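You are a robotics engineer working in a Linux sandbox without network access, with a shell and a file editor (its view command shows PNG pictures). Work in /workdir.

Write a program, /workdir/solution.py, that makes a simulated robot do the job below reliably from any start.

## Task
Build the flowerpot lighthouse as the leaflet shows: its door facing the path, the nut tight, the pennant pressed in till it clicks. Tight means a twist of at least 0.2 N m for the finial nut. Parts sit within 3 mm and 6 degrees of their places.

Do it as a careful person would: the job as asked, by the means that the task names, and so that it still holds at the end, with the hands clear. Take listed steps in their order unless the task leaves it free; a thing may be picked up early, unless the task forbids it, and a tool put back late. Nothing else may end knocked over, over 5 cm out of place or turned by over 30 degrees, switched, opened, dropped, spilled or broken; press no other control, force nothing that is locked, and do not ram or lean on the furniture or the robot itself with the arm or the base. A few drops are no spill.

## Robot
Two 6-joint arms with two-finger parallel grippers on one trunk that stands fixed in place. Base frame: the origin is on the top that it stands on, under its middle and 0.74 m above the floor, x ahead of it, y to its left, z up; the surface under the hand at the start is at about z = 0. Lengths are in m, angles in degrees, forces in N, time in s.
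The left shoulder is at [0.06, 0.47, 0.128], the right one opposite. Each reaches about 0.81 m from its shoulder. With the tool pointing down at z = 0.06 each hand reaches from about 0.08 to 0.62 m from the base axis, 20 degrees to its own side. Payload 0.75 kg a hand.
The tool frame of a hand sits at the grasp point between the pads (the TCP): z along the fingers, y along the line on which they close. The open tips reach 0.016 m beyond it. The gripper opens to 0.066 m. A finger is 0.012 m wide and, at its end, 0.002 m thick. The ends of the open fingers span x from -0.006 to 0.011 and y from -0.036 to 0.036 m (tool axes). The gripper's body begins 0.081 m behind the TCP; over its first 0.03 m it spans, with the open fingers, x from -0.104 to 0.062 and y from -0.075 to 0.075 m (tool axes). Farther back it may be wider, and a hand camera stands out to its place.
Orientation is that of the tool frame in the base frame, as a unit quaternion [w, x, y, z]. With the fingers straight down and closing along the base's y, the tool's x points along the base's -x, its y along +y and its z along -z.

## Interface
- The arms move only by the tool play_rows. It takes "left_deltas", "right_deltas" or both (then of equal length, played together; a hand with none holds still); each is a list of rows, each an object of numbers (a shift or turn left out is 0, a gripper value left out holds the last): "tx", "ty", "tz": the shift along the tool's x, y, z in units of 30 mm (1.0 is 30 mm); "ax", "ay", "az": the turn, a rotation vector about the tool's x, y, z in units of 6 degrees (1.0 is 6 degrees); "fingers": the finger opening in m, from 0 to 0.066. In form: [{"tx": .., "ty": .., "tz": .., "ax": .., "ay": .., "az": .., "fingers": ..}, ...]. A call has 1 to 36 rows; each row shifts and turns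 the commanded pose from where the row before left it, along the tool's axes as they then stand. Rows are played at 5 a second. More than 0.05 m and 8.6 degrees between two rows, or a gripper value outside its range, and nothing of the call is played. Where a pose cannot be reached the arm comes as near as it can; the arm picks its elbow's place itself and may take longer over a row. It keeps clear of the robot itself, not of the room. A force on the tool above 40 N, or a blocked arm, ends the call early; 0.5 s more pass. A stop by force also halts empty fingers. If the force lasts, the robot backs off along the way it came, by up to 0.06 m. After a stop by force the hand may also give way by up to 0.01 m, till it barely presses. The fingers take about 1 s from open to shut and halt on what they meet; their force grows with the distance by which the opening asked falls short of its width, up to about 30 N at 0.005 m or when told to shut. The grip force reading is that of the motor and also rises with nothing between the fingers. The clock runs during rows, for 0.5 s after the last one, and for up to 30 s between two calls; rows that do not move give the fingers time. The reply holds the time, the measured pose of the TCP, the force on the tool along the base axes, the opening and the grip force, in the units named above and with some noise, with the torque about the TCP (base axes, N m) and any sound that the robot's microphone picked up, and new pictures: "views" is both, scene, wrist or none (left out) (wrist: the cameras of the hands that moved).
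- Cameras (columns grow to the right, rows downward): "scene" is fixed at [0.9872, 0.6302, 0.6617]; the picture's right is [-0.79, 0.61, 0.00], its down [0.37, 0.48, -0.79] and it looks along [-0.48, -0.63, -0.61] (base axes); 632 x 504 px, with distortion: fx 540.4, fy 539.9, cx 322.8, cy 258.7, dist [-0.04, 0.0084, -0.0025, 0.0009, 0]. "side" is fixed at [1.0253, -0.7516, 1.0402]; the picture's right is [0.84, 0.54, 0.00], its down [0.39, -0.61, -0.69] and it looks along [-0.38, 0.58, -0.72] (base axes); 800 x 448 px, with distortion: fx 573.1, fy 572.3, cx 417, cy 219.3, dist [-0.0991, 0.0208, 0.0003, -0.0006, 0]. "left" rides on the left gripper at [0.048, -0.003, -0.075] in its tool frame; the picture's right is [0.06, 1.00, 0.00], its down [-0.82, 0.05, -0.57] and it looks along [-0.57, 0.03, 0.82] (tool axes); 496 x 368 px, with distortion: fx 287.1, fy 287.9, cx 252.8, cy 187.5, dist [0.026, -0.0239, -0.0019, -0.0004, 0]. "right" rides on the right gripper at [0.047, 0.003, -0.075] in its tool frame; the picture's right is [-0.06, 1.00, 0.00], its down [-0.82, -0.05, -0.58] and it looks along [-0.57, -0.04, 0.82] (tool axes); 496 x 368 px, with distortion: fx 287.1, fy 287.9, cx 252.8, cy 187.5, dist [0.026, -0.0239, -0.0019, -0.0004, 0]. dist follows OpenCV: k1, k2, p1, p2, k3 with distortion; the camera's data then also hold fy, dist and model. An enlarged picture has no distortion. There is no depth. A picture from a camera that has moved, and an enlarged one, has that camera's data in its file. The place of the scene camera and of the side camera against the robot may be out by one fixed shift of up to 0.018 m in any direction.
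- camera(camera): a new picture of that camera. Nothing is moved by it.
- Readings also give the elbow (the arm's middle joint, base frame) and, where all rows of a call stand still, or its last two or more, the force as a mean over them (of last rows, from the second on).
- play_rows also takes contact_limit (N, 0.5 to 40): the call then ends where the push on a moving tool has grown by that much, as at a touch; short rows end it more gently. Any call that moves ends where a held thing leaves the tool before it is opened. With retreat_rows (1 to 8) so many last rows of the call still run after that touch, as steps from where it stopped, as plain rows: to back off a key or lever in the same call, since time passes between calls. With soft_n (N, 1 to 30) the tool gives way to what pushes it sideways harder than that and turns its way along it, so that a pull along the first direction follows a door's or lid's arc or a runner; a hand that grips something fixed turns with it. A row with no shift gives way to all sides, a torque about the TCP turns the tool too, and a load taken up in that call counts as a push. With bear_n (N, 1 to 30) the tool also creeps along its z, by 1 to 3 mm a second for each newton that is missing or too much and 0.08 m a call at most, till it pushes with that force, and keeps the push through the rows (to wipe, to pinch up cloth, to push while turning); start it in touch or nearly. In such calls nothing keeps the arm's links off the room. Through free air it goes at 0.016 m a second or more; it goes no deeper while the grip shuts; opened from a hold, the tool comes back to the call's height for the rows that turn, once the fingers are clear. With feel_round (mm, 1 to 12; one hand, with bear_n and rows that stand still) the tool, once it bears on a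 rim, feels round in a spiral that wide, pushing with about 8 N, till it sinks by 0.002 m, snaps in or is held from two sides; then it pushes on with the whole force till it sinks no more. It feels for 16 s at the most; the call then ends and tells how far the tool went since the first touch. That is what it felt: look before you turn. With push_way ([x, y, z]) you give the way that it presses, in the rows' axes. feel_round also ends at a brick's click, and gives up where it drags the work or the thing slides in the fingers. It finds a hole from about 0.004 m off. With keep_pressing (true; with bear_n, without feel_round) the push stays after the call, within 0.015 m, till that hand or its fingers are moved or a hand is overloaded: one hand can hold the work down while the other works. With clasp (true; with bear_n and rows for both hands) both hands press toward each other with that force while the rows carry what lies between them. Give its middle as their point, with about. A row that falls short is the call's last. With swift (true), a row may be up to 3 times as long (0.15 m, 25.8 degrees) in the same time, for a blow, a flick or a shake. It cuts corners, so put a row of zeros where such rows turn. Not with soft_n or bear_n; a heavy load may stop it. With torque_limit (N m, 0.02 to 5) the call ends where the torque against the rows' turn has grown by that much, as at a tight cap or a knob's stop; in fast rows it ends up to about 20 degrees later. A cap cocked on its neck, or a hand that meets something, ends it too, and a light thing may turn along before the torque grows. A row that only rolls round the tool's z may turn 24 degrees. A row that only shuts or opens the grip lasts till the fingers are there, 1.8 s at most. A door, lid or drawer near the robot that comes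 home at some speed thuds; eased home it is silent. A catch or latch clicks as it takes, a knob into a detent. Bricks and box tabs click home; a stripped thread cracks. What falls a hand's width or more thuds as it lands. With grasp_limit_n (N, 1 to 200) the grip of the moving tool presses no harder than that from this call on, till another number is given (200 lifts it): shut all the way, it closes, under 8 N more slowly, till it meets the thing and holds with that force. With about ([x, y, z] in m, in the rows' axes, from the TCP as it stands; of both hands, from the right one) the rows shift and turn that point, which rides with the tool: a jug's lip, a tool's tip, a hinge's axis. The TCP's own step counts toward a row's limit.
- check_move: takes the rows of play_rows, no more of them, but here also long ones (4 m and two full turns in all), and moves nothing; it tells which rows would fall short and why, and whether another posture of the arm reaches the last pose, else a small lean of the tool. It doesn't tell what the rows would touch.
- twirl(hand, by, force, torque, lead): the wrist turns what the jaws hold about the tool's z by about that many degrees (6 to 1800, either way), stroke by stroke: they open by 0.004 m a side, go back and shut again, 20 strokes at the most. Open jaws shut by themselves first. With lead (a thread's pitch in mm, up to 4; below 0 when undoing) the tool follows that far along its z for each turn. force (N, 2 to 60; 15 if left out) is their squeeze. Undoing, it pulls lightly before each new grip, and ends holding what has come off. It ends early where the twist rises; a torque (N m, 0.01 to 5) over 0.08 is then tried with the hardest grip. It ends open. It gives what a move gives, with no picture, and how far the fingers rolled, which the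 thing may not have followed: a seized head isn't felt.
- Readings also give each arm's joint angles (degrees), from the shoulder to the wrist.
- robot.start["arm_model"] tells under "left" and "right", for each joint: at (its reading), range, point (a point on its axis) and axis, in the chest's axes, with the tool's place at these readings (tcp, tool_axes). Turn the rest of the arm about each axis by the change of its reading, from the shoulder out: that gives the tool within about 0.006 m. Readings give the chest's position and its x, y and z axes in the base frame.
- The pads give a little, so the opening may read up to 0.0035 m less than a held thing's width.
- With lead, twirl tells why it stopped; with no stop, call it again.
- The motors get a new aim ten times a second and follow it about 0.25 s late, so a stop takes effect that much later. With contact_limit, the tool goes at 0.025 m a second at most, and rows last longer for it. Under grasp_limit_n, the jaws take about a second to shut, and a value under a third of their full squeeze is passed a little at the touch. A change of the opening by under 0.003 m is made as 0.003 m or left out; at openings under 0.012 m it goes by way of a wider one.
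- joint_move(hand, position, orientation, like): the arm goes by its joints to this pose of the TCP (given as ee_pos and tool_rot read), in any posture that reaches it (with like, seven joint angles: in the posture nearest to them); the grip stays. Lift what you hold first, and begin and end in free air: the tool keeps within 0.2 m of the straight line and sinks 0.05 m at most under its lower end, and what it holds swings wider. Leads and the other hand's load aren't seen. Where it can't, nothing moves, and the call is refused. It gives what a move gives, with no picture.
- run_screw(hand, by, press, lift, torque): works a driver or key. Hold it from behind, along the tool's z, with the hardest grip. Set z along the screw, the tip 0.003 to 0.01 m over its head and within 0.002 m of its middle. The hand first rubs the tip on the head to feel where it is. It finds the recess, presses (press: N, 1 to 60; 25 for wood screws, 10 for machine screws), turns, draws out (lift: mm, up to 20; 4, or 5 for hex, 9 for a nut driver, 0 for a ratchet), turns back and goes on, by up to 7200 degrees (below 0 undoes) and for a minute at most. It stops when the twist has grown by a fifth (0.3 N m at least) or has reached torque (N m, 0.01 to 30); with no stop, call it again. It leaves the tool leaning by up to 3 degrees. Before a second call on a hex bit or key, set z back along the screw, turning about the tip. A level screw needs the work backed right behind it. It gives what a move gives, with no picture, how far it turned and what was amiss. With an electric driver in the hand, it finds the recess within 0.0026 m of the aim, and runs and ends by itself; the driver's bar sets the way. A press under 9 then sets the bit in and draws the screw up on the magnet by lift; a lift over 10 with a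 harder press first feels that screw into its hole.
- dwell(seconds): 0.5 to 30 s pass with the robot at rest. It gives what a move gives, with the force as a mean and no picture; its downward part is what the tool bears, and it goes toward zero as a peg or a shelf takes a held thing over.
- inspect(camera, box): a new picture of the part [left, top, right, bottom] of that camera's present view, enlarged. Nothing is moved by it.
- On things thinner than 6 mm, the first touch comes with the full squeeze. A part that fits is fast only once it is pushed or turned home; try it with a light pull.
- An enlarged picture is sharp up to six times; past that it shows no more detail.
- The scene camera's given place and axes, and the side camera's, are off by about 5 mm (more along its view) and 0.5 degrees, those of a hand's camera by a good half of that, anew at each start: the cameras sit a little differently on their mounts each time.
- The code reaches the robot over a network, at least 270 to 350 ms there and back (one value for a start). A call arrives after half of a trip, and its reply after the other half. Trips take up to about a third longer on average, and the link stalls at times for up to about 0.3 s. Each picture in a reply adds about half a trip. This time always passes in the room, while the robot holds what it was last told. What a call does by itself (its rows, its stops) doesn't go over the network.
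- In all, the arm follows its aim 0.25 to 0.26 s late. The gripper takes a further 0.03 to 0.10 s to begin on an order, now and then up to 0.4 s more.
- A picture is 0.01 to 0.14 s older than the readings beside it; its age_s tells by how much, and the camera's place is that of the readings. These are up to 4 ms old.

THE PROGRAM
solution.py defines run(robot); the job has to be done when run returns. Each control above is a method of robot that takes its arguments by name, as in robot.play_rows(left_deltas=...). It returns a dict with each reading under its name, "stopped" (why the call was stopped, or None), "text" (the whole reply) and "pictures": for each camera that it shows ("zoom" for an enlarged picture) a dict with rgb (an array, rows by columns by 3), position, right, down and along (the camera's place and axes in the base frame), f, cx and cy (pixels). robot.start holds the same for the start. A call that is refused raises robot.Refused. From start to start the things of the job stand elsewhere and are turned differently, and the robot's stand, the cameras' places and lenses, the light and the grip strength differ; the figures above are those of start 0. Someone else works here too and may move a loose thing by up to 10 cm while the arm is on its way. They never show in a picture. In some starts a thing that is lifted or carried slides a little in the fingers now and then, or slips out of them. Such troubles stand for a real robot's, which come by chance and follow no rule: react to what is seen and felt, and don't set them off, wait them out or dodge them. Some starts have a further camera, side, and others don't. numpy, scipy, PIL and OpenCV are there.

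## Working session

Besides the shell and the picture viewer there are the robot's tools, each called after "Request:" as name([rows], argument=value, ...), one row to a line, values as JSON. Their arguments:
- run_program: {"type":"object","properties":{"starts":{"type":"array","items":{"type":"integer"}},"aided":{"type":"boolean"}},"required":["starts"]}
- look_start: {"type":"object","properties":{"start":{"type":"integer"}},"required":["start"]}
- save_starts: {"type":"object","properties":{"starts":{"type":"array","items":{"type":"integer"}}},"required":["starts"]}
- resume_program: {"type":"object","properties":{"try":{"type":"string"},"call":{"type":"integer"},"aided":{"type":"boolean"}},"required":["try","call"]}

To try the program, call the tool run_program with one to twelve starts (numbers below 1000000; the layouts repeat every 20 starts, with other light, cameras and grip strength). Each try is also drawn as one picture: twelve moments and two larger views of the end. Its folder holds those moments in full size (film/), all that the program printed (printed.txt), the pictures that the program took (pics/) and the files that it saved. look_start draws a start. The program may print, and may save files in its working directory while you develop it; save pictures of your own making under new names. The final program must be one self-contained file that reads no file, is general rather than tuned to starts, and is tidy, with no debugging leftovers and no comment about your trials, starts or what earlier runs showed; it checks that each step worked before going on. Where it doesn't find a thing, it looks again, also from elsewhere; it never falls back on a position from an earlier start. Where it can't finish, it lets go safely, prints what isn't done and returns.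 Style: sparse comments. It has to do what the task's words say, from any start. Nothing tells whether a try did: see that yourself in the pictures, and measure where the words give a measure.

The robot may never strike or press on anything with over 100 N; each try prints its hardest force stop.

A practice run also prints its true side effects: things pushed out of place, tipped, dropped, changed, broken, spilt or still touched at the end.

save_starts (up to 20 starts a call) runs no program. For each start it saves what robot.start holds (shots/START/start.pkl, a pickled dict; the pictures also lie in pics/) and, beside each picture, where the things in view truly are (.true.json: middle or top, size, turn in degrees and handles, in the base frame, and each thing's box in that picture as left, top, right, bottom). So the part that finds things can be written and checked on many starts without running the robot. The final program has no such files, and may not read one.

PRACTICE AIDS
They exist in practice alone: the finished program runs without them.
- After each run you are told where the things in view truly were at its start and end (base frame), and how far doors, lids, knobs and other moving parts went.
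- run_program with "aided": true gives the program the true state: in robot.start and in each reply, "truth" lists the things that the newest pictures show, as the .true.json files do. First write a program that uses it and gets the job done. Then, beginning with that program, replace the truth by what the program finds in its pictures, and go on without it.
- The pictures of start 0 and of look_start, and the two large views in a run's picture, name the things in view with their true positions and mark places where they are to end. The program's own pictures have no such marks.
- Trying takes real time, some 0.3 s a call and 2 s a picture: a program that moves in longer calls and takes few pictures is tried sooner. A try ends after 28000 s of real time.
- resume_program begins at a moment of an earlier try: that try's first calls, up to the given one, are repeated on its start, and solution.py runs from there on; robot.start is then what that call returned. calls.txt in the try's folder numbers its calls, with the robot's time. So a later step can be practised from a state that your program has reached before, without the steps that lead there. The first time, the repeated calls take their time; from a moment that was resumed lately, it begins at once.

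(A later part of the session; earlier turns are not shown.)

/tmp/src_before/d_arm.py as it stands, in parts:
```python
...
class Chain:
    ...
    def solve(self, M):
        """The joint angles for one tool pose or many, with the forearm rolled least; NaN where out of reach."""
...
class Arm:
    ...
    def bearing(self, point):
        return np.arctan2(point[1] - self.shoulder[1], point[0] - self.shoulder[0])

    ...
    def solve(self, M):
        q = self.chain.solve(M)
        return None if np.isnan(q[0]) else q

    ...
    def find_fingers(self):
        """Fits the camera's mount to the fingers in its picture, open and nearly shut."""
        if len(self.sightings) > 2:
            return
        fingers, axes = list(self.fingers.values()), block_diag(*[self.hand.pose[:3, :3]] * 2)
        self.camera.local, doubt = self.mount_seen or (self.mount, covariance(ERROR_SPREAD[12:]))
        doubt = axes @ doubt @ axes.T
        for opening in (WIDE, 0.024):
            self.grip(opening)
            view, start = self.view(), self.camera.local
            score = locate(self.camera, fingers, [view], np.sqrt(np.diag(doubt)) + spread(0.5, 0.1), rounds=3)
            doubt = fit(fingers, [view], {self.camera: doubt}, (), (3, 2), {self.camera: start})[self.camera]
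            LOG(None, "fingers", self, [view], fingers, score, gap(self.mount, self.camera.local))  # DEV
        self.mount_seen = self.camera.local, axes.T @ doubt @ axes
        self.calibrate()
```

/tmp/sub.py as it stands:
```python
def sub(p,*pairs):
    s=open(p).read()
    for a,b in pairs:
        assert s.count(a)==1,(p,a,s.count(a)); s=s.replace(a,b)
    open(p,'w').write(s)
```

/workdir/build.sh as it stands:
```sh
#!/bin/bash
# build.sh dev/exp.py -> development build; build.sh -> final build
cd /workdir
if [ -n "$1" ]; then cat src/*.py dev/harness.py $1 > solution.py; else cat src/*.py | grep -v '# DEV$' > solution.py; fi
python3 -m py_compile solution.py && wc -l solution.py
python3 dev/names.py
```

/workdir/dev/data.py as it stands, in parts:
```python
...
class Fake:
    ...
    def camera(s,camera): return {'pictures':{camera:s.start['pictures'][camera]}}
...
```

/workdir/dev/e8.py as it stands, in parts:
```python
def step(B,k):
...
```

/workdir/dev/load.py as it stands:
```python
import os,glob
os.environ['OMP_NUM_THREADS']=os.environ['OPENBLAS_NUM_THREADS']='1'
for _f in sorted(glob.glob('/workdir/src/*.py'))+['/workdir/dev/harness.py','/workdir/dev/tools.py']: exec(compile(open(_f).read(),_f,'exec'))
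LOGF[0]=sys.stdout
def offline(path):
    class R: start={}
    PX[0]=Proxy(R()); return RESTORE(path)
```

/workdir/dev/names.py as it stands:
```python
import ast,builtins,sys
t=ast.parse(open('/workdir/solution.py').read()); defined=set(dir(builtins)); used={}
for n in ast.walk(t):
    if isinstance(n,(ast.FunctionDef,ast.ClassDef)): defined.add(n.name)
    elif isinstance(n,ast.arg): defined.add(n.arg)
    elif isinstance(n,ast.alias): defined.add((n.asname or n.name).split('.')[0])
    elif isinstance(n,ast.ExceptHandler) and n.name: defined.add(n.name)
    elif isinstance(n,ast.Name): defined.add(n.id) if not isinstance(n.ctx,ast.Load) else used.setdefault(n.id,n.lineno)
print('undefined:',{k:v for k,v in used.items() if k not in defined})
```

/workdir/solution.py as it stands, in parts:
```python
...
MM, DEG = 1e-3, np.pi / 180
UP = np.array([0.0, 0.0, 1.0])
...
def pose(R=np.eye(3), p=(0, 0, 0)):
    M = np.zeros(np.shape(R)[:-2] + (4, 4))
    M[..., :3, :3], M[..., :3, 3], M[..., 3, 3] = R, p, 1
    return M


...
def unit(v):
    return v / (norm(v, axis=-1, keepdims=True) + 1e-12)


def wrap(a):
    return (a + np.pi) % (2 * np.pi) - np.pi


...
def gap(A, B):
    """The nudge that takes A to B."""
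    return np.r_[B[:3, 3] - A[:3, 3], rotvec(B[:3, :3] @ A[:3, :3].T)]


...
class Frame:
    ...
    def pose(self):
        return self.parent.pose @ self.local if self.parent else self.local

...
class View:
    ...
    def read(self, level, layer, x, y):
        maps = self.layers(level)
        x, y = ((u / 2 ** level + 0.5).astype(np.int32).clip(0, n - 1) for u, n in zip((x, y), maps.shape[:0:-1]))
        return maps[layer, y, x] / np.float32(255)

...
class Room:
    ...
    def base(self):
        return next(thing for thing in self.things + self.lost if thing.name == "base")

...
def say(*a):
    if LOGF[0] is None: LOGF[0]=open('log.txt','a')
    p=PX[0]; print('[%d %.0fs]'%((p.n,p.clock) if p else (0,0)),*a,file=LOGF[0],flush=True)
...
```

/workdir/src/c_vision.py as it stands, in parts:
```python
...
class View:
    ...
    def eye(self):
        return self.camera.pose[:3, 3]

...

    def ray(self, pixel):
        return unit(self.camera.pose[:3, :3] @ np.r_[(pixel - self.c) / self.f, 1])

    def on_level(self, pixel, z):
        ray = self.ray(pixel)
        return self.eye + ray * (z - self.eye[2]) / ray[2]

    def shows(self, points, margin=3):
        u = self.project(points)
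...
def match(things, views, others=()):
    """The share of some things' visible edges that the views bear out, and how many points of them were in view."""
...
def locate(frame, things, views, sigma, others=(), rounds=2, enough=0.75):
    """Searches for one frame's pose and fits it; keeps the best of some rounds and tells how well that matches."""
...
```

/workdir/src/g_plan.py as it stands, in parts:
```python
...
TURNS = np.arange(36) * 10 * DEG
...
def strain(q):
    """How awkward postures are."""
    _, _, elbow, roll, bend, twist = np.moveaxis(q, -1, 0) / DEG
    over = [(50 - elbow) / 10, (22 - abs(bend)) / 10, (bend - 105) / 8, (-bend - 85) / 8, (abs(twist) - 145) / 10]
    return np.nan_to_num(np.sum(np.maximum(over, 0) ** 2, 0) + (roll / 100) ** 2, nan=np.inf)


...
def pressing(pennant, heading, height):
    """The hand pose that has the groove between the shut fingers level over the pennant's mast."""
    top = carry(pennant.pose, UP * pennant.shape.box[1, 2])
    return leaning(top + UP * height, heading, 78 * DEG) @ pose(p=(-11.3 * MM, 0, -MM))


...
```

```bash
cd /workdir && cat src/h_job.py
```

```text
# ---------------------------------------------------------------- the job

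ON_TABLE = np.r_[0.7 * MM, 0.7 * MM, 0.2 * MM, 0.05 * DEG, 0.05 * DEG, 0.3 * DEG]
ON_THREAD = np.r_[0.4 * MM, 0.4 * MM, 0.7 * MM, 0.1 * DEG, 0.1 * DEG, 0.1 * DEG]
PITCH, HARDEST = 1.25 * MM, 200
FORCES = {"base": HARDEST, "nut": 20, "pennant": HARDEST}


class Builder(Survey):
    """Puts the parts together in the leaflet's order."""

    def __init__(self, robot):
        super().__init__(robot)
        self.steps, self.done, self.plan = {}, [], None

    @property
    def todo(self):
        return [(step, part) for part, step in self.steps.items() if part not in self.done]

    def build(self):
        self.persist(self.survey)
        for step in STEPS:
            self.steps[next(t for t in self.things + self.lost if t.name == step.name and t not in self.steps)] = step
        CHECK(self, "surveyed")  # DEV
        self.finish()

    def finish(self):
        for _ in range(2 * len(STEPS)):
            if not self.todo:
                self.persist(self.inspect)
                if not self.todo:
                    return
            self.persist(self.mount)
            CHECK(self, self.done[-1].name)  # DEV

    def persist(self, job):
        for attempt in range(7):
            try:
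                if attempt:
                    self.recover()
                return job()
            except (Trouble, ValueError) as trouble:
                print(trouble)
                say("TROUBLE", trouble, traceback.extract_tb(trouble.__traceback__)[1:][-4:] and [f.name for f in traceback.extract_tb(trouble.__traceback__)])  # DEV
        raise Trouble("giving up")

    def inspect(self):
        for arm in self.arms:
            self.park(arm)
        self.review(self.base.middle)

    def find(self, thing):
        super().find(thing)
        if thing in self.done and thing in self.things and self.seated(thing):
            thing.ride(self.base)
        elif thing in self.done:
            self.done.remove(thing)

    def mount(self):
        """Does the first step that is not done, or has come undone."""
        self.review(self.base.middle)
        step, part = self.todo[0]
        if part in self.things and not self.seated(part):
            self.review(part.middle)
        for thing in [t for t in self.lost if t is part or t.name == "base"]:
            self.find(thing)
            if thing in self.lost:
                raise Trouble(f"the {thing.name} is nowhere to be seen")
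        for _ in range(4):
            if not self.seated(part):
                if not any(norm(t.local[:2, 3]) < 0.02 for t in self.things if t.parent is self.base):
                    self.arrange_base()
                self.move(step, part)
        if not self.seated(part):
            raise Trouble(f"the {part.name} does not reach its seat")
        part.ride(self.base)
        if last_touch := {"large": self.face_path, "nut": self.tighten, "pennant": self.press_home}.get(part.name):
            last_touch(part)
        self.done.append(part)
        say("DONE", part.name, self.offset(part) / MM, tilt_of(part.local) / DEG, yaw_of(part.local) / DEG)  # DEV

    def offset(self, part):
        """Where a part's mouth is, from where it will be when the part is seated."""
        step = self.steps[part]
        return carry(inv(self.base.pose) @ part.pose, UP * step.mouth) - step.seat - UP * step.mouth

    def seated(self, part):
        off, at = self.offset(part), inv(self.base.pose) @ part.pose
        if part.name in ("nut", "pennant"):
            return norm(off[:2]) < 3 * MM and abs(off[2]) < 0.01 and tilt_of(at) < 10 * DEG
        askew = part.name == "hut" and abs(np.sin(yaw_of(at))) > 0.08
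        return norm(off[:2]) < 2 * MM and abs(off[2]) < 2 * MM and tilt_of(at) < 4.5 * DEG and not askew

    def guesses(self, thing):
        if thing not in self.done + [part for _, part in self.todo[:1]]:
            return [thing.pose]
        step, spin = self.steps[thing], rz(yaw_of(inv(self.base.pose) @ thing.pose) * (thing.name != "hut"))
        return [thing.pose] + [self.base.pose @ pose(spin, step.seat + UP * z) for z in np.arange(0, step.depth, 7 * MM)]

    # ------------------------------------------------------------ taking and leaving

    def approach(self, arm, part, grasp, turn):
        self.make_way(arm)
        self.travel(arm, arm.solve(backed(grasp.at(part.pose, turn))), grasp.opening(turn))
        arm.anchor()
        loose = {thing: 2 * ON_TABLE if thing is self.base else spread(1.5, 2) for thing in part.lineage()[::-1]}
        views = self.observe(arm, part.middle, loose, max(part.shape.size * 0.8, 0.06))
        goal = grasp.at(part.pose, turn)
        if part.name == "large":
            find_door(part, views, self.things)
        near = shifted(backed(goal, 0.014), UP * 2 * MM)
        arm.slide(near)
        arm.settle(near, 2 * MM, 3 * MM, 2 * DEG)
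        arm.slide(goal)
        arm.settle(goal, 1.2 * MM, 1.5 * MM, 2 * DEG, tries=5)
        say("   at grasp", gap(goal, arm.hand.pose) / spread(1, 1), arm.force)  # DEV

    def seize(self, arm, part, grasp, turn, force):
        arm.grip(0, force)
        say("   shut", arm.opening / MM, grasp.span(turn) / MM, arm.force, PX[0].last[arm.name + "_gripper_force"])  # DEV
        if not -4.5 * MM < arm.opening - grasp.span(turn) < 6 * MM:
            arm.grip(grasp.opening(turn))
            raise Trouble(f"the {part.name} is not between the fingers")
        if part.name == "hut":
            part.pose = part.pose @ pose(rz(skew(turn)))
        if part.lineage()[-1] is not self.base:
            held = inv(arm.hand.pose) @ part.pose
            part.pose = arm.hand.pose @ shifted(held, -carry(held, UP * grasp.height) * [0, 1, 0])
        part.ride(arm.hand)
        arm.held = part

    def pick(self, part, plan):
        arm, self.plan = plan.arm, plan
        say("PLAN", part.name, arm.name, round(plan.cost, 1), "lean", round(plan.grasp.lean / DEG), plan.grasp.flip, plan.grasp.height / MM, round(plan.turn / DEG), round(plan.end_turn / DEG), plan.end.at[:3, 3] / MM)  # DEV
        part.pose = plan.start.at
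        self.approach(arm, part, plan.grasp, plan.turn)
        self.seize(arm, part, plan.grasp, plan.turn, FORCES.get(part.name, 15))

    def let_go(self, arm):
        """Eases the grip, so that the part finds its own rest, then opens the fingers and draws them back."""
        for opening in arm.opening + np.array([5, 14]) * MM:
            arm.play([arm.aim] * 4, opening)
        if arm.held:
            arm.held.ride(None)
        arm.held = None
        arm.slide(backed(arm.hand.pose))

    def move(self, step, part):
        """Takes a part to its seat, or to a station on the way there."""
        if part.name == "large":
            find_door(part, self.watch(part.middle, 0.06), self.things)
        elif part.name in DISCS:
            find_top(part, self.watch(part.middle, 0.045), self.things)
        seat = seat_place(self.things, part, self.base.pose, step)
        if not (plan := plan_part(self.arms, self.things, part, seat)):
            self.observe(self.peer(part.middle, UP), part.middle, {part: spread(4, 6)})
            raise Trouble(f"no hand can take the {part.name}")
        arm = plan.arm
        self.pick(part, plan)
        arm.slide(shifted(arm.hand.pose, UP * plan.start.rise))
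        if plan.end is seat:
            self.insert(arm, part, plan.grasp.at(seat.at, plan.end_turn))
        else:
            self.set_down(arm, plan.end.at, plan.grasp.at(plan.end.at, plan.end_turn))
        self.let_go(arm)
        if plan.end is seat:
            sinks = part.name not in ("nut", "pennant")
            part.pose = shifted(part.pose, -self.base.pose[:3, :3] @ (self.offset(part) * [1, 1, sinks]))
        self.observe(arm, part.middle, {part: spread(1.5, 2.5), self.base: ON_TABLE}, 0.07)
        say("   left at", self.offset(part) / MM, tilt_of(part.pose) / DEG)  # DEV

    def set_down(self, arm, at, hand):
        """Rests what is held at a pose; the hand's planned pose tells how it is turned."""
        part = arm.held
        self.travel(arm, arm.solve(shifted(hand, UP * 0.04)))
        with contextlib.suppress(Trouble):
            self.observe(arm, part.middle - UP * 0.015, {part: spread(1.5, 3)}, 0.07)
        held = hand @ part.local
        goal = pose(swing(held[:3, 2], at[:3, 2]) @ held[:3, :3], at[:3, 3]) @ inv(part.local)
        if (q := arm.solve(goal)) is None or self.obstacles(arm).clearance(arm, q, arm.opening) < -MM:
            goal = shifted(hand, UP * max(at[2, 3] - held[2, 3], 0))
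        arm.slide(shifted(goal, UP * 7 * MM))
        arm.settle(shifted(goal, UP * 6 * MM), 2 * MM, 2.5 * MM, 1 * DEG)
        arm.lower(goal)

    def insert(self, arm, part, hand):
        """Brings what is held over its seat, lines it up by eye and lets it down."""
        step, base = self.steps[part], self.base
        arrival, self.link.heard = inv(base.pose) @ hand, ""
        sightline = unit(carry(inv(base.pose), self.cameras["scene"].middle) * [1, 1, 0])
        aims = [sightline * k * 2.2 * MM for k in (0, 0, 1, -1, 0, 2, -2, 1, -1, 0, 0)]

        def raised(height):
            spin = yaw_of(arrival @ part.local)
            right = np.round(spin / np.pi) * np.pi if part.name == "hut" else 0
            if part.name in ("hut", "large", "pennant") and abs(spin - right) < 12 * DEG:
                spin = right
            return base.pose @ pose(rz(spin), step.seat + aims[0] + UP * height) @ inv(part.local)

        def look(sigma):
            point = carry(base.pose, step.seat + UP * (self.offset(part)[2] + part.shape.middle[2] / 2))
            self.observe(arm, point, {part: sigma, base: ON_TABLE})
            say("   seen", (self.offset(part) - UP * step.depth) / MM, tilt_of(part.pose) / DEG, arm.force)  # DEV

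        self.travel(arm, arm.solve(raised(step.depth + step.mouth + 0.02)))
        look(spread(1.5, 3))
        if (q := arm.solve(raised(0))) is None or self.obstacles(arm).clearance(arm, q, arm.opening) < -2 * MM:
            raise Trouble(f"the {part.name} sits badly in the fingers")
        for _ in range(len(aims)):
            if self.offset(part)[2] > step.depth + 10 * MM:
                arm.slide(raised(step.depth + 6 * MM))
            arm.settle(raised(step.depth + 4 * MM), 0.5 * MM, 2 * MM, 1.2 * DEG, carry(part.pose, UP * step.mouth))
            look(spread(0.5, 1))
            if norm((self.offset(part) - aims[0])[:2]) > 1 * MM:
                continue
            arm.slide(raised(step.depth - 10 * MM), 4 * MM, learn=0)
            if part.name == "pennant":
                self.wriggle(arm, raised(MM))
            look(spread(1, 2))
            if self.offset(part)[2] < step.depth - step.caught:
                break
            arm.slide(shifted(arm.hand.pose, UP * (5 * MM + np.clip(step.depth - self.offset(part)[2], 0, 0.01))))
            aims.pop(0)
        else:
            raise Trouble(f"the {part.name} does not go in")
        if part.name == "nut":
            self.start_thread(arm, part)
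        elif step.depth > 0.02:
            arm.slide(raised(5 * MM), learn=0)
            arm.lower(raised(0))
        say("   seat", self.offset(part) / MM, arm.force)  # DEV

    def wriggle(self, arm, M):
        """Twists what is held to and fro, without force, till it slides on into its socket."""
        axis, reached = arm.held.pose[:3, 3], 0
        for angle in np.array([8, -8, 8, -8, 0]) * DEG:
            angle *= self.offset(arm.held)[2] > 4 * MM
            if angle != reached:
                arm.swivel(turned_about(M, rz(reached), axis), axis, angle - reached, learn=0)
            reached = angle
            say("   wriggle", angle / DEG, self.offset(arm.held) / MM, arm.force)  # DEV
            if not angle:
                return

    def arrange_base(self):
        """Carries the base, by its bare rod, to where both hands reach it well."""
        base = self.base
        for _ in range(3):
            if not (plan := plan_base(self.arms, self.things, base, [t for t in self.todo if t[1] in self.things])):
                return
            arm, bias = plan.arm, plan.arm.bias
            self.pick(base, plan)
            way = [at @ inv(base.local) for at in base_way(base.pose, plan.end.at)]
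            lifted = shifted(arm.hand.pose, UP * BASE_LIFT)
            arm.bear(UP * 6)
            arm.slide(lifted, 4 * MM)
            arm.settle(lifted, 4 * MM, 3 * MM, 2 * DEG)
            say("   lifted", gap(lifted, arm.hand.pose) / spread(1, 1), arm.force)  # DEV
            arm.follow(list(itertools.accumulate(way, lambda q, M: arm.chain.refine(M, q), initial=arm.q))[1:])
            arm.lower(plan.end.at @ inv(base.local))
            arm.bear(np.zeros(3))
            arm.bias = bias
            self.let_go(arm)
            self.sight_base(arm)
            say("   base", gap(plan.end.at, base.pose) / spread(1, 1))  # DEV

    def sight_base(self, arm):
        base = self.base
        base.pose = pose(rz(yaw_of(base.pose)), base.pose[:3, 3] * [1, 1, 0])
        self.observe(arm, base.middle, {base: spread(3, 2) * FLAT}, 0.14)

    # ------------------------------------------------------------ turning and pressing

    def stroke(self, part):
        """Turns a part on the rod, by one stroke, toward the way that the leaflet shows."""
        arm, grasp, turn, most = plan_stroke(self.arms, grasps(part.name), self.things, part, -yaw_of(part.local))
        self.approach(arm, part, grasp, turn)
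        M, axis, angle = arm.hand.pose, part.pose[:3, 3], np.clip(-yaw_of(part.local), *sorted((0, most)))
        say("STROKE", part.name, arm.name, round(grasp.lean / DEG), grasp.flip, round(most / DEG), round(angle / DEG, 1))  # DEV
        self.seize(arm, part, grasp, turn, 15)
        arm.swivel(M, axis, angle)
        arm.settle(turned_about(M, rz(angle), axis), 1.5 * MM, 3 * MM, 0.8 * DEG, tries=3)
        self.let_go(arm)
        self.sight_base(arm)
        part.pose = pose(rz(yaw_of(part.pose)), carry(self.base.pose, self.steps[part].seat))
        views = self.observe(arm, part.middle, {part: spread(1, 3)}, part.shape.size + 0.015)
        part.ride(self.base)
        return views

    def face_path(self, pot):
        views = self.watch(pot.middle, 0.06)
        for _ in range(10):
            if not find_door(pot, views, self.things):
                arm = self.peer(carry(pot.pose, DOOR_MIDLINE[3]), -pot.pose[:3, 1])
                views = views + self.observe(arm, pot.middle, {self.base: ON_TABLE, pot: spread(0.5, 0.5)})
                views = [view.frozen() for view in views]
            elif abs(yaw_of(pot.local)) > 2.5 * DEG:
                views = self.stroke(pot)
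            else:
                return
        raise Trouble("the door does not face the path")

    def start_thread(self, arm, nut):
        """Gives the nut its first stroke while it is still held."""
        _, grasp, turn, angle = plan_stroke([arm], [self.plan.grasp], self.things, nut, -np.pi)
        M, axis = arm.hand.pose, nut.pose[:3, 3]
        back = wrap(turn - yaw_of(inv(nut.local) @ inv(grasp.hand)))
        arm.swivel(M, axis, back, MM, learn=0)
        arm.swivel(turned_about(M, rz(back), axis), axis, angle, 3 * MM, learn=0)
        say("   first stroke", round(back / DEG), round(angle / DEG))  # DEV

    def wind(self, arm, nut, M, angle):
        """One stroke on the nut; tells whether it forced the pads apart or took the base along."""
        axis, stood = nut.pose[:3, 3], self.base.pose
        stops = angle * (np.arange(1, 6) / 5 if self.offset(nut)[2] < 1.2 * MM else np.ones(1))
        arm.grip(0, HARDEST)
        reached, narrowest, tight = 0, arm.opening, False
        openings = [arm.opening]  # DEV
        if not 20 * MM < arm.opening < 29 * MM:
            raise Trouble("the nut is not between the fingers")
        for stop in stops:
            arm.swivel(turned_about(M, rz(reached), axis), axis, stop - reached, learn=0)
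            reached, narrowest = stop, min(narrowest, arm.opening)
            openings.append(arm.opening)  # DEV
            if len(stops) > 1:
                self.observe(arm, self.base.middle, {self.base: ON_TABLE * [2, 2, 1, 1, 1, 10]}, 0.14)
                tight = arm.opening > narrowest + 0.6 * MM or gap(stood, self.base.pose)[5] < -5 * DEG
                if tight or arm.opening < 22 * MM:
                    break
        say("   wind", self.offset(nut) / MM, np.array(openings) / MM, gap(stood, self.base.pose) / spread(1, 1), tight, arm.force, arm.moment * 100, TRUE("nut"), TRUE("base"))  # DEV
        arm.grip(0.039)
        arm.swivel(turned_about(M, rz(reached), nut.pose[:3, 3]), nut.pose[:3, 3], -reached)
        return tight

    def tighten(self, nut):
        nut.local = pose(p=UP * nut.local[2, 3])
        arm, grasp, turn, angle = plan_stroke(self.arms, grasps("nut"), self.things, nut, -np.pi)
        say("WIND", arm.name, round(grasp.lean / DEG), grasp.flip, grasp.height / MM, round(angle / DEG))  # DEV
        heading, start, refusals = yaw_of(nut.pose) + turn, self.offset(nut)[2], 0
        self.approach(arm, nut, grasp, turn)
        for strokes in itertools.count(1):
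            nut.local = pose(p=UP * nut.local[2, 3])
            M = grasp.at(pose(p=nut.pose[:3, 3]), heading)
            arm.settle(M, 0.8 * MM, 2 * MM, 3 * DEG, tries=3)
            refusals += self.wind(arm, nut, M, angle)
            if refusals == 4:
                self.let_go(arm)
                return self.sight_base(arm)
            self.observe(arm, nut.middle - UP * 0.02, {self.base: 2 * ON_TABLE, nut: ON_THREAD})
            if strokes * -angle / (2 * np.pi) * PITCH > start - self.offset(nut)[2] + 4 * MM:
                raise Trouble("the nut does not get tighter")

    @property
    def clicked(self):
        return "snap" in self.link.heard or "click" in self.link.heard

    def push(self, arm, most=32):
        """Presses down ever harder, till a click, a slip or that force."""
        start, rest = arm.hand.pose, arm.force[2]
        for force in np.arange(3, most + 12, 2):
            arm.bear(-UP * force)
            slip = gap(start, arm.hand.pose)
            say("   push", force, slip / spread(1, 1), arm.force, self.link.heard)  # DEV
            if self.clicked or arm.force[2] - rest > most or norm(slip[:2]) > 4 * MM or slip[2] < -14 * MM:
                break
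        arm.bear(np.zeros(3))

    def press_home(self, pennant):
        views = self.watch(pennant.middle, 0.04)
        for _ in range(7):
            find_flag(pennant, views, self.things)
            if self.clicked or abs(yaw_of(pennant.local)) < 3.5 * DEG:
                break
            views = self.stroke(pennant)
        if self.clicked:
            return
        CHECK(self, "flag")  # DEV
        arm, heading = plan_press(self.arms, pennant)
        self.make_way(arm)
        self.travel(arm, arm.solve(pressing(pennant, heading, 0.03)), 0)
        for height in (8 * MM, 3 * MM):
            self.observe(arm, pennant.middle, {self.base: ON_TABLE, pennant: spread(1, 1)})
            arm.slide(pressing(pennant, heading, height))
            arm.settle(pressing(pennant, heading, height), 0.6 * MM, 2 * MM)
        arm.lower(pressing(pennant, heading, 0))
        self.push(arm)
        arm.slide(shifted(arm.hand.pose, UP * 0.03))
        if not self.clicked:
            raise Trouble("the pennant has not clicked")

    # ------------------------------------------------------------ after trouble

    def give_back(self, arm):
        """Leaves what is held on the rod, on the table or where it came from."""
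        part, plan = arm.held, self.plan
        arm.grip(0)
        if arm.opening < 3 * MM:
            arm.held = None
            self.lose(part)
            arm.slide(shifted(arm.hand.pose, UP * np.clip(0.12 - arm.hand.pose[2, 3], 0.01, 0.06)))
            return
        if part is self.base:
            arm.lower(shifted(arm.hand.pose, -UP * part.pose[2, 3]))
        elif norm(self.offset(part)[:2]) > 4 * MM or self.offset(part)[2] > self.steps[part].depth - MM:
            arm.slide(shifted(arm.hand.pose, UP * 0.02))
            place, turn = plan_return(self.things, part, plan)
            self.set_down(arm, place.at, plan.grasp.at(place.at, turn))
        self.let_go(arm)

    def recover(self):
        """Gets both hands empty and clear."""
        for arm in self.arms:
            arm.bear(np.zeros(3))
            if arm.held:
                self.give_back(arm)
            elif self.obstacles(arm).clearance(arm, arm.q, arm.opening) < 8 * MM:
                self.let_go(arm)
        for arm in self.arms:
            self.park(arm)


def run(robot):
    builder = Builder(robot)
    try:
        builder.build()
    except Trouble:
        with contextlib.suppress(Trouble, ValueError):
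            builder.recover()
    if missing := [step.name for step, _ in builder.todo] if builder.steps else PARTS:
        print("Not done:", ", ".join(missing))
```

```bash
cd /workdir && ./build.sh && awk 'length > 120 {print FILENAME": "FNR": "length": "$0}' solution.py; python3 -m pyflakes solution.py 2>&1 | head; grep -n "#" solution.py | grep -v '# ---' ; cat dev/harness.py | head -150; cat dev/full.py dev/noside.py
```

```text
2282 solution.py
undefined: {}
solution.py: 1057: 122:         """Corrects the tool till a point on it is that near its goal; the wrist, which rubs least, does the fine work."""
solution.py: 1798: 122:     options = [(strain(arm.chain.solve(pressing(pennant, heading, 0))) + abs(wrap(heading - arm.bearing(pennant.middle))),
solution.py: 1967: 121:         return [thing.pose] + [self.base.pose @ pose(spin, step.seat + UP * z) for z in np.arange(0, step.depth, 7 * MM)]
python3.13: No module named pyflakes
286:    ledge = (rim - 2.35, 12) if paint == rim_paint else (rim - 1.8, 9.6)  # in one colour its inner edge is not seen
353:PAINTS = {  # log brightness, red against blue, green against both; then their spreads
599:                pull -= np.outer(pull @ unit(ray), unit(ray))  # the size of a far thing says little of its distance
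735:UPS = {  # the directions in a thing that can point up when it is at rest
801:    misleads = len(views) == 1 and shape.size < 0.035  # from one side, a pattern can pass for a small part
996:                for arm in self.link.arms:  # a stop sets both arms' commands to where they are
1001:            if "out of reach" in reply["text"]:  # the command was altered; the motors' torques tell how
1550:GRIPS = {  # height of the pads on the part and its width there, in mm
1563:LYING |= dict.fromkeys(DISCS, [(1, 0, 0.45)])  # left on its rim like this, a disc settles the right way up
1564:# in mm: seat on the base; travel from first engaging to the seat; how much of that shows that the part has caught;
1565:# height of the engaging mouth on the part


# ================================================================ DEV harness
import pickle,time,os,sys,traceback,glob
np.set_printoptions(precision=1,suppress=True,linewidth=200,legacy="1.25")
NAMES={'lighthouse base':'base','large tower pot':'large','medium tower pot':'medium','small tower pot':'small','wooden spacer':'spacer','gallery saucer':'saucer','lamp bead':'bead','lantern tube':'tube','lantern roof':'roof','toy hut':'hut','toy tree':'tree','finial nut':'nut','blue pennant':'pennant','ware board':'board','leaflet':'leaflet'}
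class Proxy:
    def __init__(s,r,n=0): s.r,s.n,s.start,s.clock,s.truth,s.last=r,n,r.start,0,{},None; s.take(r.start)
    def take(s,rep):
        s.clock=rep.get('clock',s.clock); s.last=rep if 'left_moment' in rep else s.last
        if rep.get('truth'): s.truth=rep['truth']
    def __getattr__(s,k):
        f=getattr(s.r,k)
        if k=='Refused': return f
        def g(**kw):
            rep=f(**kw); s.n+=1; s.take(rep)
            snd=[l for l in rep.get('text','').split('\n') if not l.startswith(('clock','left_','right_','chest','left joints','right joints','truth')) and k not in('camera','inspect')]
            if snd or rep.get('stopped'): say('   !!',[l[:200] for l in snd][:3],rep.get('stopped'))
            return rep
        return g
PX=[None]; LOGF=[None]; NPIC=[0]
def say(*a):
    if LOGF[0] is None: LOGF[0]=open('log.txt','a')
    p=PX[0]; print('[%d %.0fs]'%((p.n,p.clock) if p else (0,0)),*a,file=LOGF[0],flush=True)
def dev_overlay(view,things,others=(),size=None):
    im=view.rgb[:,:,::-1].copy(); g=np.clip(110/im.mean(),1,2.2); im=(255*(im/255.)**(1/g**0.8)).astype(np.uint8)
    for t in things:
        p,n=view.outline(t,[*things,*others],120)
        for u in view.project(p): cv2.circle(im,tuple(int(x*16) for x in u),14,(0,255,0) if t.name!='finger' else (255,0,255),-1,cv2.LINE_AA,4)
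    return cv2.resize(im,None,fx=400/im.shape[0],fy=400/im.shape[0],interpolation=cv2.INTER_AREA)
def dev_save(tag,views,things,others=()):
    os.makedirs('dbg',exist_ok=True); im=np.hstack([dev_overlay(v,things,others) for v in views]); NPIC[0]+=1
    name='%04d_%s'%(PX[0].n if PX[0] else NPIC[0],tag); cv2.putText(im,name,(4,16),0,0.55,(0,255,255),1,cv2.LINE_AA); cv2.imwrite('dbg/'+name+'.jpg',im)
def LOG(room,tag,arm,views,things,score,d):
    sc={t.name:round(float(s),2) for t,s in score.items()} if isinstance(score,dict) else round(float(score),2)
    say('  ',tag,arm.name if arm else '',sc,'moved',d/spread(1,1))
    dev_save(tag,views,list(dict.fromkeys([*things,*(room.named('base') if room else []),*(arm.fingers.values() if arm else [])])),room.things if room else ())
def JOINTS(arm,aim,way,goal,learn):
    with open('joints.txt','a') as f: print(arm.sign,learn,int(arm.held is not None),*np.r_[aim,way,goal,arm.q,arm.aim,arm.force,arm.moment,arm.push].round(6),file=f)
class Pk(pickle.Pickler):
    def persistent_id(s,o):
        if isinstance(o,Proxy): return ('robot',)
        if isinstance(o,type) and globals().get(o.__name__) is o and o.__module__==Proxy.__module__: return ('class',o.__name__)
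        if isinstance(o,Place): return ('none',)
        if isinstance(o,Shape):
            for k,v in SHAPES.items():
                if v is o: return ('SHAPES',k)
            for k,v in LINKS.items():
                if v is o: return ('LINKS',k)
            for k,v in FINGERS.items():
                if v is o: return ('FINGERS',k)
            if o is PALM: return ('class','PALM')
class Up(pickle.Unpickler):
    def persistent_load(s,p): return None if p[0]=='none' else PX[0] if p[0]=='robot' else globals()[p[1]] if p[0]=='class' else globals()[p[0]][p[1]]
def CHECK(state,label):
    with open('ck_%04d_%s.pkl'%(PX[0].n,label),'wb') as f: Pk(f,2).dump(state)
    say('== checkpoint',label)
def RESTORE(path):
    PX[0].n=int(os.path.basename(path)[3:7]); B=Up(open(path,'rb')).load(); B.__dict__.setdefault('doubted',None)
    return B
def true_things(T):
    out=[]
    for t in T:
        if t['name'] in NAMES and 'size' in t and not any(norm(np.array(t['centre'])-o.t['centre'])<1e-6 for o in out) and abs(t['centre'][1])<0.6:
            n=NAMES[t['name']]; s=SHAPES[n]; R=rz(t['yaw']*DEG); c=np.array(t['centre'],float)-UP*0.0005
            f=Frame(pose(R,c-R@s.middle),s,n); f.t=t; out.append(f)
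    return out
def aided_survey(room):
    T=list(PX[0].start['truth'])
    for a in room.arms: room.travel(a,a.solve(leaning(a.shoulder*[1,1,0]+[0.27,0,0.3],0,10*DEG)),WIDE)
    wide=[]
    for p in((0.52,-0.28,0.02),(0.52,0,0.08),(0.52,0.27,0.02)):
        for n in room.cameras: wide.append(room.zoom(n,np.array(p),0.2)); T+=PX[0].truth
    th=room.things=true_things(T)
    big=room.named('base','board'); up=[t for t in th if t.t['tilt']==0 and t.name not in('tube','board','base','leaflet')]
    m0={c:c.pose for c in room.cameras.values()}|{t:t.pose for t in th}
    for c in room.cameras.values(): say('cam',locate(c,big+up,[v for v in wide if v.camera is c],spread(10,0.4),rounds=3,enough=0.6))
    fr={c:spread(15,0.6) for c in room.cameras.values()}|{t:np.r_[[1*MM]*2,.3*MM,1e-4,1e-4,1*DEG] for t in big+up}
    fit(big+up,wide,fr,means=m0); fit(big+up,wide,fr,means=m0)
    for t in th:
        if t.t['tilt']>0:
            views=room.watch(np.array(t.t['centre']),0.05); best=None; cen=np.array(t.t['centre'])
            for a in np.arange(0,360,30)*DEG:
              for sp in ((0,) if t.name not in('pennant',) else (90,-90)):
                R=rot(np.array([np.cos(a),np.sin(a),0])*t.t['tilt']*DEG)@rz(t.t['yaw']*DEG if t.name!='pennant' else a+(sp+90)*DEG)
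                t.pose=pose(R,cen-R@t.shape.middle); hunt(t,[t],views,spread(2,8),th,200); fit([t],views,{t:spread(2,8)},th); s=match([t],views,th)[0]
                if best is None or s>best[0]: best=s,t.pose
            t.pose=best[1]
    say('things',[(t.name,round(match([t],wide,th)[0],2)) for t in th]); dev_save('survey',wide[:3],th); dev_save('survey2',wide[3:],th)
def TRUE(name):
    T=[t for t in PX[0].truth if NAMES.get(t['name'])==name and 'size' in t]
    return [(np.array(t['centre'])*1000,t['yaw'],t['tilt']) for t in T]
def REVIEWED(room,thing,views,edges,colour,count):
    with open('review.txt','a') as f: print(PX[0].n,thing.name,round(edges,2),round(colour,2),count,file=f)
    if count>30 and (edges<(0.55 if thing is room.doubted or thing is room.base and count>150 else 0.4) or colour<0.33): say('   ALARM',thing.name,round(edges,2),round(colour,2),count); dev_save('alarm',views,[thing],room.things)
def FOUND(room,thing,was,score,views):
    say('   find',thing.name,round(score,2),thing.middle/MM,round(tilt_of(thing.pose)/DEG),'was',carry(was,thing.shape.middle)/MM,TRUE(thing.name)); dev_save('find',views,[t for t in room.lost if thing in t.lineage()],room.things)
real_run=run
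def run(robot):
    PX[0]=Proxy(robot); t0=time.process_time()
    try: dev_main(PX[0])
    except Exception: say(traceback.format_exc()); print(traceback.format_exc()[-600:])
    print('cpu',time.process_time()-t0)
def SURVEYED(room,views):
    say('surveyed',[(t.name,round(quality(t,views,room.things),2),round(tilt_of(t.pose)/DEG)) for t in room.things],'lost',[t.name for t in room.lost])
    if PX[0] and len(views)<3:
        os.makedirs('dbg',exist_ok=True)
        for k,v in enumerate(views):
            im=v.rgb[:,:,::-1].copy()
            for t in room.things:
                for u in v.project(v.outline(t,room.things)[0]): cv2.circle(im,tuple(int(x) for x in u),1,(0,255,0),-1)
            cv2.imwrite('dbg/%04d_survey%d.jpg'%(PX[0].n,k),im)
LIMIT=dict(picks=8,troubles=10)
def limited():
    picks=collections.Counter(); pick,recover=Builder.pick,Builder.recover
    def p(s,part,plan):
        picks[part]+=1
        if picks[part]>LIMIT['picks']: raise RuntimeError('dev limit: picks')
        pick(s,part,plan)
    def r(s):
        picks['t']+=1
        if picks['t']>LIMIT['troubles']: raise RuntimeError('dev limit: troubles')
        recover(s)
    Builder.pick,Builder.recover=p,r
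def dev_main(robot): limited(); real_run(robot)
LIMIT=dict(picks=5,troubles=5)
def limited():
    picks=collections.Counter(); pick,recover=Builder.pick,Builder.recover
    def p(s,part,plan):
        picks[part]+=1
        if picks[part]>LIMIT['picks']: raise RuntimeError('dev limit: picks')
        pick(s,part,plan)
    def r(s):
        picks['t']+=1
        if picks['t']>LIMIT['troubles']: raise RuntimeError('dev limit: troubles')
        recover(s)
    Builder.pick,Builder.recover=p,r
def dev_main(robot): limited(); real_run(robot)

def dev_main(robot):
    robot.start=dict(robot.start); robot.start['pictures']={k:v for k,v in robot.start['pictures'].items() if k!='side'}
    limited(); real_run(robot)
```

```bash
cd /workdir && nproc && free -g | head -2 && cat dev/sub.py && cat dev/dry.py && cat dev/rnd.py && cat dev/mc2.py
```

```text
2
               total        used        free      shared  buff/cache   available
Mem:               3           0           3           0           0           3
def sub(p,*pairs):
    s=open(p).read()
    for a,b in pairs:
        assert s.count(a)==1,(p,a,s.count(a)); s=s.replace(a,b)
    open(p,'w').write(s)
exec(open('/workdir/dev/load.py').read()); exec(open('/workdir/dev/data.py').read())
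def layout(s):
    class R: start=pickle.load(open(f'/workdir/shots/{s}/start.pkl','rb'))
    room=Survey(R); F=pickle.load(open(f'/workdir/ref/found{s}.pkl','rb'))
    room.things=[Frame(M,SHAPES[n],n) if n!='clutter' else Frame(np.eye(4),Shape(Block(M/MM,'cloth')),n) for n,M in F['things']]
    return room
def dry(room):
    txt=''; tot=0; done=[]
    pool=list(room.things); todo=[]
    for st in STEPS: todo.append((st,[t for t in pool if t.name==st.name][0])); pool.remove(todo[-1][1])
    for k,(st,part) in enumerate(todo):
        t0=time.process_time(); b=room.base
        for _ in range(3*(k==0)):
            c=plan_base(room.arms,room.things,b,todo[k:])
            if not c: break
            txt+=' MOVE(%s%.1f %s %d)'%(c.arm.name[0].upper(),c.cost,((c.end.at-b.pose)[:2,3]*1000).round().astype(int),round(wrap(yaw_of(c.end.at)-yaw_of(b.pose))/DEG)); b.pose=c.end.at
        if k==0: txt+=' %s'%np.array([a.reach(b.pose) for a in room.arms])
        G=seat_place(room.things,part,room.base.pose,st); P=plan_part(room.arms,room.things,part,G)
        txt+=' %s:'%st.name[:3]+('%s%.1f/%d'%(P.arm.name[0].upper(),P.cost,round(P.grasp.lean/DEG))+'+'*(P.end is not G) if P else 'NONE')+('(%.0fs)'%(time.process_time()-t0) if time.process_time()-t0>8 else '')
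        part.pose=room.base.pose@pose(p=st.seat); part.ride(room.base)
    return txt
if __name__=='__main__':
    for s in map(int,sys.argv[1:]):
        room=layout(s); b=room.base
        print(s,b.pose[:2,3],round(yaw_of(b.pose)/DEG),np.array([a.reach(b.pose) for a in room.arms]),dry(room),flush=True)
def dev_main(robot):
    np.set_printoptions(precision=2)
    R=Room(robot); a=R.arms[1]
    def est(): return a.q - SAG*a.nominal.weight(a.q) - np.r_[a.force,a.moment]@a.nominal.jacobian(a.q)/STIFFNESS
    def show(t):
        e=[]
        for _ in range(4): a.note(robot.play_rows(right_deltas=[{}])); e.append(est())
        print(t,gap(a.nominal.tool(a.aim),a.nominal.tool(np.mean(e,0)))/spread(1,1),(np.mean(e,0)-a.aim)/DEG)
    show('start'); q=a.q.copy(); a.anchor(q); show('anchored'); print(robot.clock)
    for k in range(4): robot.play_rows(right_deltas=[{'tx':0.004,'ay':0.004}]*36)
    show('tiny 17mm 3.5deg')
    t=robot.clock; a.anchor(q); print(robot.clock-t); show('anchored')
    for k in range(4): robot.play_rows(right_deltas=[{'tx':0.0149,'ay':0.0149},{'tx':-0.0051,'ay':-0.0051},{'tx':-0.0098,'ay':-0.0098}]*12)
    show('zero sum')
    t=robot.clock; a.anchor(q); print(robot.clock-t); show('anchored')
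    for k in range(6):
        p=q+np.array([-20,-15,10,40,-20,50])*DEG
        a.follow(a.sweep(a.q,p)); a.follow(a.sweep(a.q,q))
    show('loops')
exec(open('/workdir/dev/load.py').read())
np.set_printoptions(precision=3)
rng=np.random.default_rng(int(sys.argv[1])); T0=time.time(); only=sys.argv[3:]
cks=[f for f in glob.glob('/workdir/runs/03[67]_*/ck_*')+glob.glob('/workdir/runs/042_*/ck_*') if not f.endswith(('flag.pkl','pennant.pkl','surveyed.pkl'))]
def say(*a): pass
REST={'saucer':[UP,-UP],'roof':[UP,(0.29,0,-0.96)],'spacer':[UP,(1,0,0)],'bead':[UP,(1,0,0)],'tube':[UP,(1,0,0)],'nut':[UP,-UP,(1,0,-.3)],'pennant':[(-0.2,1,0)],
 'tree':[(1,0,-.3),(1,0,.35)],'hut':[UP,(1,0,0),(0,1,0)]}|dict.fromkeys(('large','medium','small'),[UP,-UP,(1,0,-.22)])
res=collections.defaultdict(list)
while time.time()-T0<float(sys.argv[2]):
    f=cks[rng.integers(len(cks))]; B=offline(f)
    if not B.todo: continue
    st,p=B.todo[0]; others=[t for t in B.things if t is not p]
    if p not in B.things or only and p.name not in only: continue
    was=p.middle; k=rng.integers(len(REST[p.name])); up=unit(np.array(REST[p.name][k],float))
    for _ in range(200):
        R=rz(rng.uniform(0,7))@swing(up,UP); spot=(was+(B.base.middle-was)*rng.uniform(0,1)+rng.normal(size=3)*.04)*[1,1,0]; p.pose=pose(R,spot+lowest(p.shape,R))
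        sk=carry(p.pose,p.shape.skin(4*MM)[0]); fl=floor_under(sk,others)
        if np.ptp(fl)>0 or not .25<spot[0]<.68: continue
        p.pose=shifted(p.pose,UP*(fl[0]+.0003)); sk=sk+UP*(fl[0]+.0003)
        if min(t.distance(sk+UP*.002).min() for t in others if t.name!='board')>.001: break
    else: continue
    near=min((t.distance(sk).min(),t.name) for t in others if t.name not in('board','base')); t=time.time(); ok=0; at=p.middle
    for n in range(4):
        G=seat_place(B.things,p,B.base.pose,st); P=plan_part(B.arms,B.things,p,G)
        if not P: break
        if P.end is G: ok=n+1; break
        p.pose=P.end.at
        if p.name in DISCS and tilt_of(p.pose)>.5: p.pose=pose(p=np.r_[p.middle[:2],floor_under(p.middle[None],others)[0]])
    res[p.name,k].append(ok)
    if not ok: print(f.split('/')[-2],p.name,k,at,'floor',round(fl[0]/MM),'near',round(near[0]/MM),near[1],'steps',n,round(time.time()-t),flush=True)
for k in sorted(res): print(k[0],int(k[1]),collections.Counter(res[k]).most_common())
```

```bash
cd /workdir && cat > /tmp/ed.py <<'EOF'
exec(open('/workdir/dev/sub.py').read())
sub('/workdir/src/d_arm.py',('"""Corrects the tool till a point on it is that near its goal; the wrist, which rubs least, does the fine work."""','"""Corrects the tool till a point on it is that near its goal; the wrist rubs least and does the fine work."""'))
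sub('/workdir/src/g_plan.py',('''    options = [(strain(arm.chain.solve(pressing(pennant, heading, 0))) + abs(wrap(heading - arm.bearing(pennant.middle))),
                arm, heading) for arm in arms for heading in TURNS]
    return min(options, key=lambda o: o[0])[1:]
''','''    def cost(arm, heading):
        return strain(arm.chain.solve(pressing(pennant, heading, 0))) + abs(wrap(heading - arm.bearing(pennant.middle)))

    return min(itertools.product(arms, TURNS), key=lambda option: cost(*option))
'''))
sub('/workdir/src/h_job.py',('''        return [thing.pose] + [self.base.pose @ pose(spin, step.seat + UP * z) for z in np.arange(0, step.depth, 7 * MM)]
''','''        heights = np.arange(0, step.depth, 7 * MM)
        return [thing.pose] + [self.base.pose @ pose(spin, step.seat + UP * z) for z in heights]
'''),
('''    except Trouble:
        with contextlib.suppress(Trouble, ValueError):
''','''    except Exception as error:
        print(error)
        say(traceback.format_exc())  # DEV
        with contextlib.suppress(Trouble, ValueError):
'''))
EOF
python3 /tmp/ed.py && ./build.sh && awk 'length > 120 {print FILENAME": "FNR": "length": "$0}' solution.py
python3 - <<'EOF'
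import ast,re,collections
src=open('/workdir/solution.py').read(); t=ast.parse(src)
words=collections.Counter(re.findall(r'[A-Za-z_]\w*',src))
defs=[n.name for n in ast.walk(t) if isinstance(n,(ast.FunctionDef,ast.ClassDef))]
defs+=[x.id for n in t.body if isinstance(n,ast.Assign) for tt in n.targets for x in ast.walk(tt) if isinstance(x,ast.Name)]
print('unused defs',[d for d in defs if words[d]<2])
st=collections.Counter(); ld=collections.Counter()
for n in ast.walk(t):
    if isinstance(n,ast.Attribute): (st if isinstance(n.ctx,ast.Store) else ld)[n.attr]+=1
print('attrs never read',[a for a in st if not ld[a]])
for f in ast.walk(t):
    if isinstance(f,ast.FunctionDef):
        s={n.id for n in ast.walk(f) if isinstance(n,ast.Name) and isinstance(n.ctx,ast.Store)}|{a.arg for a in f.args.args}
        l={n.id for n in ast.walk(f) if isinstance(n,ast.Name) and isinstance(n.ctx,ast.Load)}
        u=s-l-{'_','self'}
        if u: print(f.name,u)
EOF
```

```text
2285 solution.py
undefined: {}
unused defs ['on_level']
attrs never read []
find_fingers {'score'}
```

```bash
cd /workdir && grep -n "on_level\|\.ray(" -r src dev | cut -c1-140; cat > /tmp/ed.py <<'EOF'
exec(open('/workdir/dev/sub.py').read())
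sub('/workdir/src/c_vision.py',('''    def ray(self, pixel):
        return unit(self.camera.pose[:3, :3] @ np.r_[(pixel - self.c) / self.f, 1])

    def on_level(self, pixel, z):
        ray = self.ray(pixel)
        return self.eye + ray * (z - self.eye[2]) / ray[2]

''',''))
sub('/workdir/src/d_arm.py',('            score = locate(self.camera, fingers,','            locate(self.camera, fingers,'),
 ('[view], fingers, score, gap(self.mount','[view], fingers, match(fingers, [view])[0], gap(self.mount'))
EOF
python3 /tmp/ed.py && ./build.sh && grep -n "\.ray(" solution.py; grep -n "DEV\|say(\|LOG(\|CHECK(\|traceback\|open(" solution.py; cp solution.py /workdir/ref/final_a.py
```

```text
src/c_vision.py:103:    def on_level(self, pixel, z):
src/c_vision.py:104:        ray = self.ray(pixel)
2278 solution.py
undefined: {}
```

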